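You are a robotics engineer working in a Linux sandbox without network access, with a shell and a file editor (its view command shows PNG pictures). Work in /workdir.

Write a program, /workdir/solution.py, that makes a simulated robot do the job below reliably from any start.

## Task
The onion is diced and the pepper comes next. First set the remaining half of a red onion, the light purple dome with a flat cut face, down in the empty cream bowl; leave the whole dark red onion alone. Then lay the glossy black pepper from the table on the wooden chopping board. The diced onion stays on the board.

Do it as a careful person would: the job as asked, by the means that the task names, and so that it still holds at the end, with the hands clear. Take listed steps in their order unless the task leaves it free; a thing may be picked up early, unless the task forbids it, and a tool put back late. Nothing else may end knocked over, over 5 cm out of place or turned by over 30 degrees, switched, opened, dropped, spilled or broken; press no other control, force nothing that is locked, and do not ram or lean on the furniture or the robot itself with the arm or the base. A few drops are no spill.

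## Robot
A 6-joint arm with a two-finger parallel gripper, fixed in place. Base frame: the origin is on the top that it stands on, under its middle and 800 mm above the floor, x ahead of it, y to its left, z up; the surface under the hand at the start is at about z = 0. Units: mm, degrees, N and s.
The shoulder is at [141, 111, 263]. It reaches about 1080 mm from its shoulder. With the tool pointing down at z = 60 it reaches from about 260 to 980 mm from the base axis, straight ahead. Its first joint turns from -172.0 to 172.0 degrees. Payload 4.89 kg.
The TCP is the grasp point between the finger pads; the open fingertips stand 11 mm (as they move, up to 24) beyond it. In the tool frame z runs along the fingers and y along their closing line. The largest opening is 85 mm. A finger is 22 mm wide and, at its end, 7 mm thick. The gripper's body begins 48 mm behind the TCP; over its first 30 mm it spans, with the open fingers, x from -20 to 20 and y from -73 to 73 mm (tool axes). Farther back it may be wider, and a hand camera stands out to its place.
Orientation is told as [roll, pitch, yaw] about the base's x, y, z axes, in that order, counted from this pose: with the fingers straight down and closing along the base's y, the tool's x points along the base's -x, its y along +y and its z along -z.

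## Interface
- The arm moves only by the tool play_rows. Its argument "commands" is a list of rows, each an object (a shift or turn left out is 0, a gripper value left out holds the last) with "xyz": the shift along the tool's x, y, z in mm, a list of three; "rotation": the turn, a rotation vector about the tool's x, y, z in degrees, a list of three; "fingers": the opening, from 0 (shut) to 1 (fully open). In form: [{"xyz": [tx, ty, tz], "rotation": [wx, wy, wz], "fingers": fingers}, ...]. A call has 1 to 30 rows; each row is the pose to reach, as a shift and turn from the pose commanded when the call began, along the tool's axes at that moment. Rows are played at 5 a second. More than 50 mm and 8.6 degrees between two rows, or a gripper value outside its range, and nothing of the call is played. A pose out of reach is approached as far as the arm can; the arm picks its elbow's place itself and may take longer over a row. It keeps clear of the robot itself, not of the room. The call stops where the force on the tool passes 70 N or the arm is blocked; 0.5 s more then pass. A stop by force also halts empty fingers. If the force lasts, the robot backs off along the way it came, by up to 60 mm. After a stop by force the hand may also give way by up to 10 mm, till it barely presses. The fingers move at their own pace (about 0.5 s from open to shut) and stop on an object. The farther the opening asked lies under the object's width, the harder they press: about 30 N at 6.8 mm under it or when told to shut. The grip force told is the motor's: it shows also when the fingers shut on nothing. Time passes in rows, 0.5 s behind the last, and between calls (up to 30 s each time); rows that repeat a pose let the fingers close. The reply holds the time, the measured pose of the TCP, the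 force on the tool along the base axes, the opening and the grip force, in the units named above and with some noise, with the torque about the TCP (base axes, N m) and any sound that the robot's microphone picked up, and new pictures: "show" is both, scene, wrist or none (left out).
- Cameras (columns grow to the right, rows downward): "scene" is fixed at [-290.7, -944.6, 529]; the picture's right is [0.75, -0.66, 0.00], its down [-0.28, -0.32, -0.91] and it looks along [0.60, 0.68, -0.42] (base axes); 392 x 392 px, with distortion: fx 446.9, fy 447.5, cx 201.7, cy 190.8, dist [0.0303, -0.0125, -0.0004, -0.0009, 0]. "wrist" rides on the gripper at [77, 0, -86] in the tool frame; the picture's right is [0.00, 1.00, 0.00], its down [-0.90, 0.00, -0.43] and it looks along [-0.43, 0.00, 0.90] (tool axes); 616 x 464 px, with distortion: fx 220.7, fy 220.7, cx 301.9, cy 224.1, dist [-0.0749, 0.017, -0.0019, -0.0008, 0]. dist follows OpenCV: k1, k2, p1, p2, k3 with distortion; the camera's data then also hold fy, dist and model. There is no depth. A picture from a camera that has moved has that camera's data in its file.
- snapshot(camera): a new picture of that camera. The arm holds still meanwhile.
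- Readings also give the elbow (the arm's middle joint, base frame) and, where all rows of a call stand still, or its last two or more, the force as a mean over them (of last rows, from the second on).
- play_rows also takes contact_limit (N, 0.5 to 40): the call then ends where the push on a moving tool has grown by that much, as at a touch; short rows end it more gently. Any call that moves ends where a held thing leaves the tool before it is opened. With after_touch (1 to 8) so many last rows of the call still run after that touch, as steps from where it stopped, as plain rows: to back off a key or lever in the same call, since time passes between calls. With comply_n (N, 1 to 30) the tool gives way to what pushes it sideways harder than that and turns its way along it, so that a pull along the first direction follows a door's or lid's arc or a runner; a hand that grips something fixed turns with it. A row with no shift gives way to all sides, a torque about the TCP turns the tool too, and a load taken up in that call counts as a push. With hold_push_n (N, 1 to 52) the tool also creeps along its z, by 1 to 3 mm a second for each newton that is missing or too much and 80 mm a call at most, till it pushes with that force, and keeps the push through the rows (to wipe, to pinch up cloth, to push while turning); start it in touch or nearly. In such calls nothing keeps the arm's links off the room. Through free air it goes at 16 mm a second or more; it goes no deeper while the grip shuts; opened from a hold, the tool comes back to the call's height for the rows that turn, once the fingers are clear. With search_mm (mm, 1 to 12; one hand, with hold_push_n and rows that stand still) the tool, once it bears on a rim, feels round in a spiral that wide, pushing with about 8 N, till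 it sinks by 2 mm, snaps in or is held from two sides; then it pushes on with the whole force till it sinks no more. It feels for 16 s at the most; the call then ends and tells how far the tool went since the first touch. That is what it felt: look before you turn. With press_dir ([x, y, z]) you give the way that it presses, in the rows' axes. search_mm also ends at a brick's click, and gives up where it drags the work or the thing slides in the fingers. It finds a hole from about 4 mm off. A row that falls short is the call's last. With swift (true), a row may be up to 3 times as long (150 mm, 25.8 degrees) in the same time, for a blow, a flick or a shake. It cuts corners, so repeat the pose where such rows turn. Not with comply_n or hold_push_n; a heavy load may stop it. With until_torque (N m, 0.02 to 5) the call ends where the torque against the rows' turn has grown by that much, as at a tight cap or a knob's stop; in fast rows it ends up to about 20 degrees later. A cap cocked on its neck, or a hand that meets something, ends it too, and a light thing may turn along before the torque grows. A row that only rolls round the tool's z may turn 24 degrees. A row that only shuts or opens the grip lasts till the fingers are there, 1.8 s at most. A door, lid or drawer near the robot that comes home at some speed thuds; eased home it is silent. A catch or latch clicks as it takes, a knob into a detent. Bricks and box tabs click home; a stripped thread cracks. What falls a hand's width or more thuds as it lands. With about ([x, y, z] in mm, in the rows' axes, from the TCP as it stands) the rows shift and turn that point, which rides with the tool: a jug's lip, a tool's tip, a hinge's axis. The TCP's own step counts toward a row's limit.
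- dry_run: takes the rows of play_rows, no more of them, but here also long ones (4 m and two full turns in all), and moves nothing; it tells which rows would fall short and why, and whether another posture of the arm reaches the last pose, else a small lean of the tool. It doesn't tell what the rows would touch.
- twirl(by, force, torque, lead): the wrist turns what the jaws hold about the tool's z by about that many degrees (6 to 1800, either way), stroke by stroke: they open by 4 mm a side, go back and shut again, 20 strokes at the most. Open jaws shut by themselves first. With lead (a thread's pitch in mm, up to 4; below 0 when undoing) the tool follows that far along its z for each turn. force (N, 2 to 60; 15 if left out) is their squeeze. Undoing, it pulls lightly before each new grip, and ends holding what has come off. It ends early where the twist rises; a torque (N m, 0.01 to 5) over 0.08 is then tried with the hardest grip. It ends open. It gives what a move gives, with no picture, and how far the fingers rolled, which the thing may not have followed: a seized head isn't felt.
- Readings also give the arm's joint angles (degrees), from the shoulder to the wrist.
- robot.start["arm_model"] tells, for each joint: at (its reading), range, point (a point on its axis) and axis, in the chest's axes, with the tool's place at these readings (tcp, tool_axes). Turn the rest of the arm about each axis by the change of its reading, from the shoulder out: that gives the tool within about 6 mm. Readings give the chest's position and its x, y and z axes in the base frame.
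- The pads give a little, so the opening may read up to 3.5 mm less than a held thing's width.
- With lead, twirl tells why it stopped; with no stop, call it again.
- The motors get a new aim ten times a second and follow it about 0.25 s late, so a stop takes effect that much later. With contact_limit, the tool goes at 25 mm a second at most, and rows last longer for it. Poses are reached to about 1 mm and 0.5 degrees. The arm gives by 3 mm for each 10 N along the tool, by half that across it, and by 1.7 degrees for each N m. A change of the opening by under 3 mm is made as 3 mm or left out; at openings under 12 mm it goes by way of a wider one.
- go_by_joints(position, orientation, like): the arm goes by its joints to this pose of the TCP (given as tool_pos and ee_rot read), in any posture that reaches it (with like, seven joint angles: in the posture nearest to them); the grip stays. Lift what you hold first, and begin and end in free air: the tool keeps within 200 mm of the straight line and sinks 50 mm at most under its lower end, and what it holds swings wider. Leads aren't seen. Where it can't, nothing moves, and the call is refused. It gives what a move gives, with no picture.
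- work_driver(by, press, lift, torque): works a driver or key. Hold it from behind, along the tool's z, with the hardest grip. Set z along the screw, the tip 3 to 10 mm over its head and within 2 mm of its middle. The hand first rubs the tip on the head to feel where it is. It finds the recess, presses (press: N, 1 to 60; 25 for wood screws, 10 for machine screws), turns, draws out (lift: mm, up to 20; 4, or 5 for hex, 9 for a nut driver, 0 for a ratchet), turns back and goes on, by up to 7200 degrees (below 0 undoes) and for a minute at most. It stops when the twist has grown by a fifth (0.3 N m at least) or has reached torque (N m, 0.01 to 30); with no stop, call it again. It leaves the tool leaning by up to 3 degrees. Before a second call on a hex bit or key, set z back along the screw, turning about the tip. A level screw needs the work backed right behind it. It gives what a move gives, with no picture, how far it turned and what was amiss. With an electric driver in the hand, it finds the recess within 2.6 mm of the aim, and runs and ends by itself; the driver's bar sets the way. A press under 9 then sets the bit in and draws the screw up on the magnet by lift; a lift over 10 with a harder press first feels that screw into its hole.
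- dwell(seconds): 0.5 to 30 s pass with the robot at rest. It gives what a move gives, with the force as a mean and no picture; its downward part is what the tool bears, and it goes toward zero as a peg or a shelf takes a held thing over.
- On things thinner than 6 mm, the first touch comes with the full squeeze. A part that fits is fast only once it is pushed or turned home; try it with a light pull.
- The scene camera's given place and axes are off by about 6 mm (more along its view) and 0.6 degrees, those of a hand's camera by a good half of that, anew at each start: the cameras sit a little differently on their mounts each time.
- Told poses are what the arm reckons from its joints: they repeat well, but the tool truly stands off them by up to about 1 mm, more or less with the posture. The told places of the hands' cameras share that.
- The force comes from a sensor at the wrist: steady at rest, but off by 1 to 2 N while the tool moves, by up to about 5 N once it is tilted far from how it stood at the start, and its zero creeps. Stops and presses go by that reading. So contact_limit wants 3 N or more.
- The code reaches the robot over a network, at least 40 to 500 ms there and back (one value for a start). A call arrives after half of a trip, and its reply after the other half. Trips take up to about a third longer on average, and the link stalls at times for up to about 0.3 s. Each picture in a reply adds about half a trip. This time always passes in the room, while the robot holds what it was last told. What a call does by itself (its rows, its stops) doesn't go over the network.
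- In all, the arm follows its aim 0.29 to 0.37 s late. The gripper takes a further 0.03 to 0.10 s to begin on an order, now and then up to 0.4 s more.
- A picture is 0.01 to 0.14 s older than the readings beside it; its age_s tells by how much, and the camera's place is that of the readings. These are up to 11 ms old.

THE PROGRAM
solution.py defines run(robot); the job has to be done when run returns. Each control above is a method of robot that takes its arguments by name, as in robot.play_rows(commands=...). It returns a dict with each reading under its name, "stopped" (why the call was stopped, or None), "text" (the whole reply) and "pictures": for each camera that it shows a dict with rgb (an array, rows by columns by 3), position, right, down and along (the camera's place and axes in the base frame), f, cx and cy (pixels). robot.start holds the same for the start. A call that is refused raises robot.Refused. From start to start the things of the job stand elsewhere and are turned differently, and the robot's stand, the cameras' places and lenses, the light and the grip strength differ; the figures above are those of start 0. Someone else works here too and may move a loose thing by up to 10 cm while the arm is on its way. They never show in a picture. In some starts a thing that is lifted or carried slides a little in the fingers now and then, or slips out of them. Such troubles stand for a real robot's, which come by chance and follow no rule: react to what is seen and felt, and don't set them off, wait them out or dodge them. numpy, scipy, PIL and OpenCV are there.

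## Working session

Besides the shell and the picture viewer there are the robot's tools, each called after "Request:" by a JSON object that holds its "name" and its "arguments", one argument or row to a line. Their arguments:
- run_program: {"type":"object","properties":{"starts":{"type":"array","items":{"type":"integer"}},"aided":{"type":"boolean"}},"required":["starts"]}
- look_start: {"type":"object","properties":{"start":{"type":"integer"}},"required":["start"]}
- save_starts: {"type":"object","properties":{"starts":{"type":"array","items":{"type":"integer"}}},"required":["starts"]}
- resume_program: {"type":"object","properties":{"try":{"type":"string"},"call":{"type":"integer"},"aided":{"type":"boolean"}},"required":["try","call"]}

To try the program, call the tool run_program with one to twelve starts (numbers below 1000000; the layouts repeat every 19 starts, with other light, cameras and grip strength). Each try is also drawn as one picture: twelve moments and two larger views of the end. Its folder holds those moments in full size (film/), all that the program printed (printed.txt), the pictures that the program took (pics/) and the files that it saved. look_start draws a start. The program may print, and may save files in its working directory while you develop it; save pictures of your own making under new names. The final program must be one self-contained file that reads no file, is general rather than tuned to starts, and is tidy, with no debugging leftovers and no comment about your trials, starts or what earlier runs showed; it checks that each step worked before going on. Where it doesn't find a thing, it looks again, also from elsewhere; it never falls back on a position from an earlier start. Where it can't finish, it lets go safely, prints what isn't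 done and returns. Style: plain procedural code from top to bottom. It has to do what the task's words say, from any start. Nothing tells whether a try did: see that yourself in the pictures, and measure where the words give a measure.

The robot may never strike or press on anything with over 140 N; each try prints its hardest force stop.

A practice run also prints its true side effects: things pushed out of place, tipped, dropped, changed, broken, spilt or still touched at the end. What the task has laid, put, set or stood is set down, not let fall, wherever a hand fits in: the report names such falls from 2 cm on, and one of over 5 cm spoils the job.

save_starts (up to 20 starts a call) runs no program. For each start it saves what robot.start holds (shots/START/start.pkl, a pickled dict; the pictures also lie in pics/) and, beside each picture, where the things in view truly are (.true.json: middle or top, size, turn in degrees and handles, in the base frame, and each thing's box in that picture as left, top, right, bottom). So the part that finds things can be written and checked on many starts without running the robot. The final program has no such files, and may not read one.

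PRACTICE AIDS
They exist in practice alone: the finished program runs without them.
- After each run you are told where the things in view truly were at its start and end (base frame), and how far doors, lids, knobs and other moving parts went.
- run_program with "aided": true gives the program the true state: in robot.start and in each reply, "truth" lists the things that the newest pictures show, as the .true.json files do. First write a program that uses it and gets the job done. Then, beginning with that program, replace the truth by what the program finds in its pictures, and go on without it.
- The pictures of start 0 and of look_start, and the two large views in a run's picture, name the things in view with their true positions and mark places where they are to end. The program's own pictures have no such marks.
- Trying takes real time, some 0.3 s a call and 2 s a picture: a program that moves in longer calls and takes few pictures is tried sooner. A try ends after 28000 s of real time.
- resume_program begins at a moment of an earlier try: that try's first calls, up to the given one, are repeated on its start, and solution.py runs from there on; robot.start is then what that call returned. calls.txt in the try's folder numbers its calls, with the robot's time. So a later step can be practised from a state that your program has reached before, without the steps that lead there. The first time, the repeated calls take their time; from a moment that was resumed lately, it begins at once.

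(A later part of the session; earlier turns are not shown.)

Request:
{"name": "run_program", "arguments": {
  "starts": [41,45,49]
}}

```text
start 41: the program ran to its end; ended at 350 s after 228 calls; force stops 0; side effects: onion half was dropped, not set down; picture: runs/014_start41/film.png
truly, at the start (base frame, mm): onion half middle [448.0, -399.0, 38.0], turned 131.0 degrees; cereal bowl middle [907.0, -227.0, 34.0], turned -58.0 degrees; poblano pepper middle [451.0, -769.0, 25.0], turned -68.0 degrees; chopping board top [509.0, -356.0, 18.0], turned -180.0 degrees; enamel bowl middle [156.0, -371.0, 49.0], turned -180.0 degrees; celery stick middle [167.0, -368.0, 38.0], turned 178.0 degrees; celery stick middle [153.0, -416.0, 8.0], turned -179.0 degrees; celery stick middle [148.0, -388.0, 8.0], turned 179.0 degrees; celery stick middle [156.0, -320.0, 8.0], turned 178.0 degrees; measuring jug middle [30.0, -710.0, 73.0], turned 20.0 degrees; casserole lid middle [-220.0, -470.0, 135.0], turned -100.0 degrees; paper towel middle [361.0, -700.0, 2.0], its own corners [[392.0, -547.0, 0.0], [222.0, -768.0, 1.0], [331.0, -852.0, 10.0], [502.0, -633.0, 0.0]], 100% lying open; onion piece middle [457.0, -344.0, 21.0], turned -180.0 degrees; onion piece middle [462.0, -328.0, 31.0], turned 179.0 degrees; onion piece middle [493.0, -436.0, 21.0], turned -180.0 degrees; onion piece middle [503.0, -421.0, 28.0], turned 179.0 degrees
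truly, at the end (base frame, mm): onion half middle [416.0, -52.0, 20.0], turned -122.0 degrees; cereal bowl middle [907.0, -227.0, 34.0], turned -58.0 degrees; poblano pepper middle [451.0, -769.0, 25.0], turned -68.0 degrees; chopping board top [509.0, -356.0, 18.0], turned 180.0 degrees; onion piece middle [524.0, -255.0, 30.0], turned 178.0 degrees; onion piece middle [469.0, -263.0, 23.0], turned 180.0 degrees; onion piece middle [542.0, -246.0, 23.0], turned 180.0 degrees; onion piece middle [527.0, -256.0, 27.0], turned 177.0 degrees; onion piece middle [513.0, -264.0, 30.0], turned -174.0 degrees; onion piece middle [508.0, -260.0, 22.0], turned 180.0 degrees; onion piece middle [524.0, -256.0, 21.0], turned -180.0 degrees; onion piece middle [472.0, -267.0, 23.0], turned 180.0 degrees; onion piece middle [546.0, -248.0, 23.0], turned 180.0 degrees; onion piece middle [569.0, -240.0, 20.0], turned -41.0 degrees; onion piece middle [475.0, -273.0, 23.0], turned 180.0 degrees; onion piece middle [550.0, -253.0, 23.0], turned -180.0 degrees
truly, parts that move: kitchen scale tare button slides from 0 (shut) to 2 (open) mm: -0 at the start, -0 to -0 on the way, -0 at the end
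Looking again: the onion slipped out of the fingers.
Looking again: the onion half has been moved.
Looking again: the onion slipped out of the fingers.
Looking again: the onion slipped out of the fingers.
Looking again: the onion slipped out of the fingers.
Looking again: the onion slipped out of the fingers.
Looking again: the onion slipped out of the fingers.
Looking again: the onion slipped out of the fingers.
Not done: the onion half is not in the bowl, and the pepper is not on the board.

start 45: the program ran to its end; ended at 261 s after 155 calls; force stops 0; side effects: onion half was dropped, not set down; picture: runs/014_start45/film.png
truly, at the start (base frame, mm): onion half middle [448.0, -449.0, 38.0], turned 131.0 degrees; cereal bowl middle [780.0, 0.0, 34.0], turned -33.0 degrees; poblano pepper middle [349.0, -591.0, 26.0], turned -179.0 degrees; chopping board top [509.0, -406.0, 18.0], turned -180.0 degrees; celery stick middle [167.0, -418.0, 38.0], turned 178.0 degrees; enamel bowl middle [156.0, -421.0, 49.0], turned -180.0 degrees; celery stick middle [148.0, -438.0, 8.0], turned 179.0 degrees; celery stick middle [153.0, -466.0, 8.0], turned -179.0 degrees; celery stick middle [156.0, -370.0, 8.0], turned 178.0 degrees; onion piece middle [439.0, -363.0, 22.0], turned -180.0 degrees; onion piece middle [451.0, -369.0, 27.0], turned -178.0 degrees; onion piece middle [462.0, -378.0, 31.0], turned 179.0 degrees; onion piece middle [457.0, -394.0, 21.0], turned -180.0 degrees; onion piece middle [465.0, -387.0, 24.0], turned 176.0 degrees; onion piece middle [466.0, -368.0, 22.0], turned -180.0 degrees; onion piece middle [494.0, -400.0, 35.0], turned 180.0 degrees
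truly, at the end (base frame, mm): onion half middle [612.0, -103.0, 19.0], turned -9.0 degrees; cereal bowl middle [780.0, 0.0, 34.0], turned -33.0 degrees; poblano pepper middle [348.0, -591.0, 26.0], turned -179.0 degrees; chopping board top [509.0, -406.0, 18.0], turned 180.0 degrees; measuring jug middle [30.0, -760.0, 73.0], turned 20.0 degrees
truly, parts that move: kitchen scale tare button slides from 0 (shut) to 2 (open) mm: -0 at the start, -0 to -0 on the way, -0 at the end
Looking again: the onion slipped out of the fingers.
Looking again: the onion slipped out of the fingers.
Looking again: the onion slipped out of the fingers.
Looking again: the onion slipped out of the fingers.
Not done: the onion half is not in the bowl, and the pepper is not on the board.

start 49: the program ran to its end; ended at 231 s after 146 calls; force stops 0; side effects: none; picture: runs/014_start49/film.png
truly, at the start (base frame, mm): onion half middle [548.0, -349.0, 38.0], turned 131.0 degrees; cereal bowl middle [849.0, 35.0, 34.0], turned -152.0 degrees; poblano pepper middle [362.0, -559.0, 25.0], turned 2.0 degrees; chopping board top [609.0, -306.0, 18.0], turned -180.0 degrees; celery stick middle [267.0, -318.0, 38.0], turned 178.0 degrees; enamel bowl middle [256.0, -321.0, 49.0], turned -180.0 degrees; celery stick middle [253.0, -366.0, 8.0], turned -179.0 degrees; celery stick middle [248.0, -338.0, 8.0], turned 179.0 degrees; onion piece middle [562.0, -278.0, 31.0], turned 179.0 degrees; onion piece middle [593.0, -386.0, 21.0], turned -180.0 degrees; onion piece middle [557.0, -294.0, 21.0], turned -180.0 degrees; onion piece middle [603.0, -371.0, 28.0], turned 179.0 degrees; onion piece middle [551.0, -269.0, 27.0], turned -178.0 degrees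; onion piece middle [596.0, -322.0, 31.0], turned 180.0 degrees; onion piece middle [594.0, -300.0, 35.0], turned 180.0 degrees; onion piece middle [587.0, -304.0, 28.0], turned -179.0 degrees
truly, at the end (base frame, mm): onion half middle [849.0, 32.0, 37.0], turned 76.0 degrees; cereal bowl middle [848.0, 36.0, 34.0], turned -151.0 degrees; poblano pepper middle [518.0, -360.0, 43.0], turned 100.0 degrees; chopping board top [609.0, -306.0, 18.0], turned 180.0 degrees; onion piece middle [602.0, -371.0, 28.0], turned 178.0 degrees; onion piece middle [603.0, -347.0, 29.0], turned 180.0 degrees; onion piece middle [614.0, -351.0, 31.0], turned 157.0 degrees; onion piece middle [602.0, -352.0, 27.0], turned 180.0 degrees; onion piece middle [608.0, -334.0, 31.0], turned 180.0 degrees; onion piece middle [595.0, -323.0, 31.0], turned 179.0 degrees; onion piece middle [619.0, -373.0, 29.0], turned 178.0 degrees; onion piece middle [593.0, -387.0, 21.0], turned 180.0 degrees; onion piece middle [596.0, -366.0, 21.0], turned 177.0 degrees; onion piece middle [599.0, -361.0, 21.0], turned 179.0 degrees; onion piece middle [617.0, -361.0, 27.0], turned 177.0 degrees; onion piece middle [593.0, -300.0, 35.0], turned 177.0 degrees
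Looking again: the onion slipped out of the fingers.
Looking again: the pepper slipped out of the fingers.
Done: the onion half is in the bowl and the pepper lies on the board.
```

```bash
cd /workdir; for s in 41 45; do echo == $s; grep "^study_onion\|^drop\|^feel_down\|^squeeze\|^recover\|^take" runs/014_start$s/trace.txt | cut -c1-135| awk '/^drop/{p=1} p' | head -24; done; grep "^measure_onion" runs/014_start41/trace.txt | cut -c1-100 | sed -n 6,16p;  grep "^measure_onion\|^see_onion" runs/014_start45/trace.txt | cut -c1-100 | tail -22
```

```text
== 41
drop onion [ 351. -255.]
recover [] -> None | t210 [309.5 -256.0 155.3] w85.3 g0.2 F[0.30 0.40 0.10]
study_onion [[348.2 -258.4]] -> {xy=[348.6 -262.5] floor=19.5 angle=260} | t231 [335.0 -337.8 134.7] w85.3 g0.0 F[0.50 0.60 0.20]
feel_down [[348.6 -262.5 9.5] -100.0 0] -> True | t239 [349.0 -262.5 28.7] w85.3 g0.1 F[-0.30 0.00 2.00]
squeeze [63] -> True | t244 [348.3 -262.4 36.4] w75.2 g16.4 F[-0.20 0.60 1.30]
take [onion [63 78]] RAISED the onion slipped out of the fingers
recover [] -> None | t249 [349.0 -261.8 154.7] w85.3 g0.1 F[0.20 0.50 0.10]
study_onion [[347.8 -244.7]] -> {xy=[351.8 -248.7] floor=20.2 angle=270} | t270 [352.0 -326.3 133.6] w85.3 g0.1 F[0.40 0.60 0.30]
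feel_down [[351.8 -248.7 10.2] -90.0 0] -> True | t277 [352.1 -248.2 28.9] w85.3 g0.1 F[0.20 0.80 2.10]
squeeze [63] -> True | t283 [351.6 -248.7 36.9] w73.4 g16.4 F[-0.20 1.50 4.0]
squeeze [57] -> True | t286 [351.5 -248.0 134.4] w71.6 g20.0 F[-0.20 0.50 -1.10]
take [onion [63 78]] -> None | t286 [351.5 -248.0 134.4] w71.6 g20.0 F[-0.20 0.50 -1.10]
squeeze [58] -> True | t289 [343.9 -242.9 134.6] w71.6 g19.9 F[-0.10 0.30 -0.80]
recover [] -> None | t294 [407.2 -101.6 155.0] w85.3 g0.1 F[-0.20 0.30 -0.10]
study_onion [[414.2 -47.2]] -> {xy=[421.4 -49.3] floor=7.3 angle=170} | t312 [497.1 -63.1 122.0] w85.3 g0.1 F[-0.10 0.50 0.30]
feel_down [[421.4 -49.3 -2.72] -10.0 0] -> True | t320 [422.3 -49.1 11.1] w85.3 g0.7 F[0.00 -0.40 2.00]
squeeze [63] -> True | t326 [421.4 -49.9 18.2] w71.3 g18.5 F[-0.60 0.70 0.70]
take [onion [63 78]] RAISED the onion slipped out of the fingers
recover [] -> None | t332 [422.1 -50.2 155.1] w85.3 g0.0 F[-0.20 0.20 0.20]
recover [] -> None | t350 [459.2 -57.3 214.4] w85.3 g0.1 F[-0.20 0.50 -0.10]
== 45
drop onion [ 357. -302.]
recover [] -> None | t106 [317.1 -301.8 155.4] w85.3 g0.1 F[0.00 0.90 -0.40]
study_onion [[343.9 -301.3]] -> {xy=[345.0 -302.2] floor=23.6 angle=250} | t129 [318.0 -374.0 138.5] w85.3 g0.1 F[0.30 0.40 -0.40]
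feel_down [[345.0 -302.2 13.6] -110.0 0] -> True | t137 [344.9 -302.1 28.4] w85.3 g0.0 F[0.50 1.00 0.30]
squeeze [63] -> True | t142 [344.9 -302.5 36.2] w74.8 g15.8 F[0.80 0.80 0.60]
take [onion [63 78]] RAISED the onion slipped out of the fingers
recover [] -> None | t148 [345.2 -302.2 155.1] w84.8 g0.1 F[0.40 0.10 -0.40]
study_onion [[348.4 -278.3]] -> {xy=[353.5 -277.0] floor=24.8 angle=270} | t169 [352.7 -353.6 138.7] w84.8 g0.1 F[1.00 0.60 0.00]
feel_down [[353.5 -277.0 14.8] -90.0 0] -> True | t177 [354.1 -277.1 28.7] w84.8 g0.5 F[0.30 0.90 1.90]
squeeze [63] -> True | t182 [354.0 -276.9 36.8] w73.6 g14.1 F[0.40 0.70 1.20]
squeeze [57] -> True | t184 [353.3 -277.1 134.4] w73.6 g14.4 F[0.60 0.50 -1.00]
take [onion [63 78]] -> None | t184 [353.3 -277.1 134.4] w73.6 g14.4 F[0.60 0.50 -1.00]
squeeze [58] -> True | t188 [284.0 -222.2 134.1] w72.0 g15.1 F[1.00 0.20 -1.80]
squeeze [58] -> True | t190 [359.5 0.80 134.6] w72.0 g15.3 F[0.20 -0.40 -1.40]
recover [] -> None | t196 [706.9 3.9 176.8] w85.3 g0.1 F[0.10 0.30 -0.70]
recover [] -> None | t261 [146.5 -827.0 394.0] w85.3 g0.1 F[0.50 0.60 -0.40]
measure_onion [pic15 [451.1 -392.6]] -> {xy=[450.8 -399.4] floor=24.9 angle=50} 
measure_onion [pic16 [450.8 -399.4]] -> {xy=[450.4 -397.8] floor=28.0 angle=220} 
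measure_onion [pic17 [450.4 -397.8] [220]] -> {xy=[420.9 -456.2] floor=23.0 angle=220} 
measure_onion [pic22 [422.6 -455.6]] -> {xy=[423.1 -457.8] floor=24.1 angle=50} 
measure_onion [pic23 [423.1 -457.8]] -> {xy=[423.2 -458.0] floor=23.7 angle=50} 
measure_onion [pic24 [423.2 -458.0] [50]] -> {xy=[424.5 -456.9] floor=23.0 angle=50} 
measure_onion [pic29 [421.6 -459.3]] -> {xy=[421.8 -461.9] floor=24.2 angle=60} 
measure_onion [pic30 [421.8 -461.9]] -> {xy=[422.0 -462.0] floor=23.6 angle=60} 
measure_onion [pic31 [422.0 -462.0] [60]] -> {xy=[422.6 -460.7] floor=23.0 angle=60} 
measure_onion [pic36 [412.5 -482.7]] -> {xy=[414.5 -481.9] floor=24.5 angle=70} 
measure_onion [pic37 [414.5 -481.9]] -> {xy=[414.7 -481.8] floor=24.3 angle=70} 
measure_onion [pic25 [344.7 -302.3]] -> {xy=[345.0 -302.2] floor=23.6 angle=250} 
see_onion [pic26 [345.0 -302.2] 160] -> {xy=[347.0 -303.2] angle=0 fit=1.10 share=1.00} 
measure_onion [pic26 [345.0 -302.2] [250]] -> {xy=[345.9 -300.9] floor=21.8 angle=250} 
see_onion [pic29 [345.4 -302.3] 450] -> {xy=[348.4 -278.3] angle=0 fit=1.09 share=1.00} 
see_onion [pic30 [348.4 -278.3] 180] -> {xy=[348.4 -278.3] angle=0 fit=1.10 share=1.00} 
see_onion [pic31 [348.4 -278.3] 160] -> {xy=[356.4 -273.3] angle=0 fit=1.10 share=1.00} 
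measure_onion [pic31 [348.4 -278.3]] -> {xy=[353.1 -277.0] floor=24.5 angle=270} 
see_onion [pic32 [353.1 -277.0] 160] -> {xy=[355.1 -273.5] angle=0 fit=1.10 share=1.00} 
measure_onion [pic32 [353.1 -277.0]] -> {xy=[353.5 -277.0] floor=24.8 angle=270} 
see_onion [pic33 [353.5 -277.0] 160] -> {xy=[349.5 -276.5] angle=0 fit=1.10 share=1.00} 
measure_onion [pic33 [353.5 -277.0] [270]] -> {xy=[353.4 -275.2] floor=23.6 angle=270} 
see_onion [pic36 [706.8 4.2] 450] -> None 
see_onion [pic37 [807.5 -142.4] 450] -> None 
see_onion [pic38 [500.0 0.00] 450] -> None 
see_onion [pic39 [743.2 346.5] 450] -> None 
see_onion [pic40 [321.4 383.0] 450] -> None 
see_onion [pic41 [321.4 -383.0] 450] -> None 
see_onion [pic42 [579.8 -579.8] 450] -> None 
see_onion [pic43 [410.0 710.1] 450] -> None 
see_onion [pic44 [-86.8 492.4] 450] -> None 
see_onion [pic45 [-86.8 -492.4] 450] -> None 
see_onion [pic46 [142.4 -807.5] 450] -> None 
```

```bash
cd /workdir; cat dev/p1_see.py
```

```text
"""Set the onion half down in the cream bowl, then lay the pepper on the chopping board.

Things are found with the wrist camera: each picture is flattened to a map of a level plane,
and the thing's outline is matched in that map. Lengths are in mm and angles in degrees.
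"""
import cv2
import numpy as np
from scipy.optimize import least_squares
from scipy.spatial import cKDTree
from scipy.spatial.transform import Rotation

# The robot.
TOOL_DOWN = np.diag([-1.0, 1.0, -1.0])
CAMERA = np.array([77.0, 0.0, -86.0])
FULL_OPENING = 85.0
MIN_REACH, MAX_REACH = 360.0, 1150.0
MAX_TWIST = 155.0  # of the hand's yaw away from the arm's direction

# How it works.
TRAVEL_HEIGHT, CARRY_HEIGHT = 230.0, 135.0
WIDE_VIEW, CLOSE_VIEW = 460.0, 280.0  # the camera's distance from the table
GRIP_FORCE = 18.0  # holds the vegetables without bruising them
TOUCH_FORCE = 4.0
ONION_GRASP, PEPPER_GRASP = 18.0, 28.0  # the TCP's height above what they lie on
BOWL_DEEPEST = 36.0  # any lower, and the fingers' knuckles would meet the bowl's rim
ATTEMPTS = 8

# The things.
ONION_RADII, ONION_HEIGHT = np.array([43.0, 40.5]), 41.0
ONION_CUT = 36.0  # from the dome's axis to its trimmed end
BOWL_RADIUS, BOWL_HEIGHT = 75.0, 68.0
BOARD_HALF, BOARD_HEIGHT = np.array([155.0, 174.0]), 18.0
PEPPER_MIDDLE = 26.0  # height of its widest outline
PEPPER_OUTLINE = np.array([  # round the point where it is taken, with its tip along x
    [77, -24], [70, -16], [60, -8], [49, 0], [38, 11], [31, 20], [20, 26], [8, 29], [-5, 31], [-17, 30], [-27, 23],
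    [-31, 11], [-28, -1], [-23, -11], [-16, -21], [-7, -28], [5, -30], [16, -27], [28, -28], [41, -28], [53, -30],
    [66, -30]], float)
PEPPER_STEM = np.array([-44.0, -14.0])
JAWS = np.array([[-12.0, -50.0], [12.0, -50.0], [12.0, 50.0], [-12.0, 50.0]])  # the room that the open fingers take

STATE = {}


class Setback(Exception):
    """A step did not go as meant; it is tried again from a fresh look."""


# ---------------------------------------------------------------- geometry

def wrap(angle, period=360.0):
    return (angle + period / 2) % period - period / 2


def unit(angle):
    return np.stack([np.cos(np.radians(angle)), np.sin(np.radians(angle))], axis=-1)


def azimuth(point):
    return np.degrees(np.arctan2(point[1], point[0]))


def turned(points, angle):
    return np.asarray(points) @ np.array([unit(angle), unit(angle + 90)])


def distance(a, b):
    return float(np.hypot(a[0] - b[0], a[1] - b[1]))


def circle(radius, count):
    return radius * unit(np.arange(count) * 360.0 / count)


def rectangle(half, per_side):
    corners = np.array([[1, -1], [1, 1], [-1, 1], [-1, -1], [1, -1]]) * half
    parts = (np.arange(per_side)[:, None] + 0.5) / per_side
    return np.vstack([a + (b - a) * parts for a, b in zip(corners, corners[1:])])


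# ---------------------------------------------------------------- pictures

def sample(picture, xy, z):
    """The colours at these points of the plane at height z; NaN where they are out of view."""
    rays = np.dstack([xy, np.full(xy.shape[:2], z)]) - picture["position"]
    depth = np.maximum(rays @ picture["along"], 1.0)
    x, y = rays @ picture["right"] / depth, rays @ picture["down"] / depth
    k1, k2, p1, p2, k3 = picture.get("dist", np.zeros(5))
    r2 = x * x + y * y
    gain = 1 + r2 * (k1 + r2 * (k2 + r2 * k3))
    u = picture["cx"] + picture["f"] * (x * gain + 2 * p1 * x * y + p2 * (r2 + 2 * x * x))
    v = picture["cy"] + picture.get("fy", picture["f"]) * (y * gain + p1 * (r2 + 2 * y * y) + 2 * p2 * x * y)
    rows, columns = picture["rgb"].shape[:2]
    seen = (r2 < 3) & (u >= 0) & (u <= columns - 1) & (v >= 0) & (v <= rows - 1)
    if picture["holding"]:
        seen &= (y < 0.11) & ((np.abs(x) > 0.33) | (y < {"onion": -0.18, "pepper": -0.6}[picture["holding"]]))
    else:
        seen &= (y < 0.11) | ((np.abs(x) < 0.3) & (y < 0.56)) | ((np.abs(x) > 0.7) & (y < 0.32))
    u, v = (np.where(seen, w, 0).astype(np.float32) for w in (u, v))
    rgb = cv2.remap(picture["rgb"].astype(np.float32), u, v, cv2.INTER_LINEAR) + 4
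    rgb[~seen] = np.nan
    return rgb


def top_view(picture, centre, half, step, z):
    """A square map of the plane at height z. Its rows run along x and its columns along y."""
    ticks = np.arange(-half, half + step / 2, step)
    xy = np.dstack(np.meshgrid(centre[0] + ticks, centre[1] + ticks, indexing="ij"))
    rgb = cv2.GaussianBlur(sample(picture, xy, z), (3, 3), 0.7)
    red, green, blue = np.log(rgb).transpose(2, 0, 1)
    rows, columns = picture["rgb"].shape[:2]
    exposure = float(np.log(np.median(picture["rgb"][:rows // 2, :, 1]) + 4))
    grey_palm = picture["rgb"][-rows // 8:, columns * 3 // 7:columns * 4 // 7].mean(axis=(0, 1)) + 4
    red_cast = 0.5 * float(np.log(grey_palm[0] / grey_palm[1])) + 0.01
    return {"xy": xy, "step": step, "rgb": rgb, "seen": np.isfinite(green),
            "light": green - exposure, "redness": red - green - red_cast, "blueness": blue - green}


def disc(view, radius):
    size = 2 * int(round(radius / view["step"])) + 1
    return cv2.getStructuringElement(cv2.MORPH_ELLIPSE, (size, size))


def local_mean(view, values, radius):
    """The mean over a disc round each cell, of the cells that are seen."""
    kernel = disc(view, radius).astype(np.float32)
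    total = cv2.filter2D(np.where(view["seen"], values, 0).astype(np.float32), -1, kernel)
    return total / np.maximum(cv2.filter2D(view["seen"].astype(np.float32), -1, kernel), 1)


def shifted(values, offset, border):
    """A map that holds in each cell the value that lies offset (rows, columns) away from it."""
    matrix = np.array([[1.0, 0.0, -offset[1]], [0.0, 1.0, -offset[0]]])
    return cv2.warpAffine(values, matrix, values.shape[::-1], borderValue=border)


def match_outline(view, signal, outline, angles, gap, allowed, marks=()):
    """The pose of an anticlockwise outline across which the signal falls most consistently.

    A fall of 1 or more over twice the gap counts in full. "fit" is the mean fall along the part
    of the outline that is in view, and "share" is the size of that part. Each mark is a map and a
    point of the outline's frame; the map's value at that point is added to the fit.
    """
    step, size = view["step"], signal.shape[0]
    pad = int(np.hypot(*outline.T).max() / step) + 2
    signal = signal.astype(np.float32)
    falls = [np.clip(shifted(signal, -way, np.nan) - shifted(signal, way, np.nan), -1, 1)
             for way in circle(gap / step, 16)]
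    falls = [np.pad(fall, pad, constant_values=np.nan) for fall in falls]
    counted = np.nan_to_num(falls)
    tangents = np.roll(outline, -1, axis=0) - np.roll(outline, 1, axis=0)
    normals = azimuth(tangents.T) - 90
    allowed = allowed & (np.hypot(*view["xy"].transpose(2, 0, 1)) < MAX_REACH)
    best = {"score": 0.0, "fit": 0.0, "share": 0.0}
    for angle in angles if allowed.any() else ():
        cells = np.round(turned(outline, angle) / step).astype(int) + pad
        ways = np.round((normals + angle) / 22.5).astype(int) % 16
        total = sum(counted[k, i:i + size, j:j + size] for k, (i, j) in zip(ways, cells))
        bonus = np.zeros_like(signal)
        for mark, point in marks:
            bonus += shifted(mark, turned(point, angle) / step, 0.0)
        total = (cv2.GaussianBlur(total / len(outline), (0, 0), 0.7) + bonus) * allowed
        row, column = np.unravel_index(total.argmax(), total.shape)
        if total[row, column] > best["score"]:
            along = np.array([falls[k][i + row, j + column] for k, (i, j) in zip(ways, cells)])
            best = {"score": float(total[row, column]), "xy": view["xy"][row, column], "angle": angle,
                    "fit": float(np.nanmean(along) + bonus[row, column]), "share": float(np.isfinite(along).mean())}
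    return best


def accept(match, fit, share):
    return match if match["fit"] >= fit and match["share"] >= share else None


def cell_size(half):
    return float(np.clip(half / 120, 1.5, 3.0))


# ---------------------------------------------------------------- finding the things

def purple(view):
    return (view["blueness"] > 0.15) & (view["redness"] > 0.09)


def see_onion(picture, centre, half):
    """A round, solid patch of light purple; the whole onion is darker and redder."""
    view = top_view(picture, centre, half, cell_size(half), 30.0)
    redness, blueness = view["redness"], view["blueness"]
    allowed = (local_mean(view, purple(view), 26) > 0.65) & (local_mean(view, blueness, 26) > 0.2)
    deep_red = local_mean(view, redness - blueness / 2 > 0.32, 32) / (local_mean(view, purple(view), 32) + 0.01)
    marks = [(np.clip(4 * (0.42 - deep_red), -1, 0.1), [0, 0])]
    signal = np.minimum(blueness, redness + 0.1) / 0.15
    return accept(match_outline(view, signal, circle(41, 32), [0], 9, allowed, marks), 0.55, 0.5)


def see_bowl(picture, centre, half):
    """A bright, pale rim of the bowl's size, and how much of its bottom is covered with purple."""
    view = top_view(picture, centre, half, cell_size(half), BOWL_HEIGHT)
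    pale = (np.abs(view["redness"]) < 0.15) & (np.abs(view["blueness"] + 0.08) < 0.2) & (view["light"] > -0.3)
    signal = (view["light"] + np.minimum(view["blueness"], 0)) / 0.25
    match = match_outline(view, signal, circle(BOWL_RADIUS + 2, 48), [0], 5, local_mean(view, pale, 70) > 0.35)
    if match["score"]:
        match["filled"] = float(purple(view)[np.linalg.norm(view["xy"] - match["xy"], axis=2) < 45].mean())
    return accept(match, 0.75, 0.42 if picture["holding"] else 0.6)


def match_board(picture, centre, radius, angles):
    """A rectangle that is yellower and brighter than what lies round it."""
    view = top_view(picture, centre, radius + 250, 4.0, BOARD_HEIGHT)
    signal = (view["light"] + view["redness"] - 2 * view["blueness"]) / 0.35
    near = np.linalg.norm(view["xy"] - centre, axis=2) <= radius
    return match_outline(view, signal, rectangle(BOARD_HALF, 10), angles, 8, near)


def see_board(picture, centre, half):
    return accept(match_board(picture, centre, half, range(0, 180, 2)), 0.8, 0.6)


def see_pepper(picture, centre, half, floor=0.0):
    """A dark, colourless, tapering shape with highlights and a green stem, lying on either side."""
    view = top_view(picture, centre, half, cell_size(half), floor + PEPPER_MIDDLE)
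    light, redness, blueness = (np.nan_to_num(view[name]) for name in ("light", "redness", "blueness"))
    matt = cv2.morphologyEx(light, cv2.MORPH_OPEN, disc(view, 5))
    gloss = np.clip((light - matt - 0.2) / 0.4, 0, 1) * view["seen"]
    green = (np.minimum(-redness, -blueness) * np.exp(np.minimum(light + 0.3, 0)) - 0.05) / 0.12
    stem = np.clip(green, 0, 1) * (local_mean(view, green > 0.5, 45) < 0.08)
    gloss, stem = 0.2 * cv2.dilate(gloss, disc(view, 16)), 0.4 * cv2.dilate(stem, disc(view, 18))
    dark = np.where(view["seen"], -matt - 3 * redness, np.nan) / 0.6
    black = (np.abs(local_mean(view, redness, 18) + 0.08) < 0.16) & (local_mean(view, matt, 18) < 0.1)
    black &= np.abs(local_mean(view, blueness, 18) - 0.05) < 0.22
    matches = []
    for side in (1, -1):
        outline, marks = PEPPER_OUTLINE[::side] * [1, side], [(gloss, [0, 0]), (stem, PEPPER_STEM * [1, side])]
        match = match_outline(view, dark, outline, range(0, 360, 5 if half < 250 else 10), 6, black, marks)
        matches.append(dict(match, outline=np.vstack([outline, PEPPER_STEM * [1.25, side]])))
    return accept(max(matches, key=lambda match: match["score"]), 0.9 if half > 250 else 1.15, 0.7)


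def onion_outline(camera, pose, centre, z, ways):
    """How far from centre the half onion's outline lies along each way, seen on the plane at z."""
    slopes = np.radians(np.arange(0, 60, 4))
    rings = np.cos(slopes)[:, None, None] * circle(1.0, 72) * ONION_RADII
    rings[..., 1] = np.minimum(rings[..., 1], ONION_CUT)
    heights = pose[2] + ONION_HEIGHT * np.sin(slopes)
    scale = ((camera[2] - z) / (camera[2] - heights))[:, None, None]
    points = camera[:2] + (turned(rings, pose[3]) + pose[:2] - camera[:2]) * scale - centre
    normals = circle(1.0, 120)
    support = (points.reshape(-1, 2) @ normals.T).max(axis=0)
    return (support / np.maximum(ways @ normals.T, 1e-3)).min(axis=1)


def measure_onion(picture, centre, angles=range(0, 360, 10)):
    """Fits the trimmed dome to its outline. A hand with a yaw of "angle" takes it by its narrow way."""
    rough = see_onion(picture, centre, 160)
    if rough is None:
        raise Setback("the onion half is not where it was")
    z, radii, ways, centre = 30.0, np.arange(22, 66, 0.5), circle(1.0, 72), rough["xy"]
    logs = np.log(sample(picture, centre + ways[:, None] * radii[:, None], z))
    purple = np.minimum(np.nan_to_num(logs[..., 2] - logs[..., 1], nan=1.0), 0.3)
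    falls = -np.gradient(cv2.GaussianBlur(purple, (0, 0), sigmaX=2.0, sigmaY=0.3), axis=1)
    clear = falls.max(axis=1) > 0.02
    ways, edges = ways[clear], radii[falls.argmax(axis=1)[clear]]
    if len(edges) < 30:
        raise Setback("the onion half's outline is not clear")

    def misfit(place, angle):
        return onion_outline(picture["position"], np.append(place, angle), centre, z, ways) - edges

    fits = [least_squares(misfit, [*centre, 12.0], args=(angle,), loss="cauchy", f_scale=0.8, max_nfev=12)
            for angle in angles]
    fit, angle = min(zip(fits, angles), key=lambda pair: pair[0].cost)
    if (np.abs(fit.fun) < 2).sum() < 25:
        raise Setback("the onion half's outline does not fit")
    return {"xy": fit.x[:2] - 1.5 * unit(angle + 90), "floor": float(np.clip(fit.x[2], 0, 40)), "angle": angle}


def on_board(board, points):
    """How far inside the board's edge the points lie."""
    return (BOARD_HALF - np.abs(turned(points - board["xy"], -board["angle"]))).min(axis=-1)


def map_dice(board):
    """A map of the board: each cell's distance to the board's edge and to the nearest diced onion."""
    view = top_view(board["picture"], board["xy"], 240, 2.0, BOARD_HEIGHT + 4)
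    light, blueness = np.nan_to_num(view["light"]), np.nan_to_num(view["blueness"])
    mottled = cv2.morphologyEx(blueness, cv2.MORPH_TOPHAT, disc(view, 20)) > 0.12
    to_edge = on_board(board, view["xy"]).astype(np.float32)
    dice = (mottled & (blueness > -0.03) & (light > -0.1) | ~view["seen"]) & (to_edge > 8)
    to_dice = view["step"] * cv2.distanceTransform((~dice).astype(np.uint8), cv2.DIST_L2, 5)
    return view, to_edge, to_dice


def way_round(board, start, goal):
    """The two corners of a way that draws in, swings about the base and reaches out, beside the dice."""
    view, _, to_dice = map_dice(board)
    dice = cKDTree(view["xy"][to_dice == 0])
    swing = unit(np.linspace(azimuth(start), azimuth(goal), 20))

    def risk(radius):
        reach_out = np.arange(radius, np.hypot(*goal), 15)[:, None] * swing[-1]
        return np.maximum(70 - dice.query(np.vstack([radius * swing, reach_out]))[0], 0).sum() - 0.3 * radius

    return min(np.arange(MIN_REACH, max(np.hypot(*start), MIN_REACH + 1), 15), key=risk) * swing[[0, -1]]


def free_spots(board, outline):
    """For each way the pepper may point: the place with most room from the dice and the edge."""
    view, to_edge, to_dice = map_dice(board)
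    spots = []
    for angle in range(0, 360, 10):
        under_body, under_jaws = np.zeros((2, 91, 91), np.uint8)
        for kernel, points in ((under_body, outline), (under_jaws, JAWS * [1.0, 0.88])):
            cells = np.round(turned(points, angle)[:, ::-1] / view["step"]).astype(np.int32) + 45
            cv2.fillConvexPoly(kernel, cv2.convexHull(cells), 1)
        room = np.minimum(cv2.erode(to_edge - 10, under_body), cv2.erode(to_dice, under_body | under_jaws))
        room += 0.01 * to_dice
        cell = np.unravel_index(room.argmax(), room.shape)
        spots.append({"xy": view["xy"][cell], "angle": angle, "room": float(room[cell])})
    return spots
```

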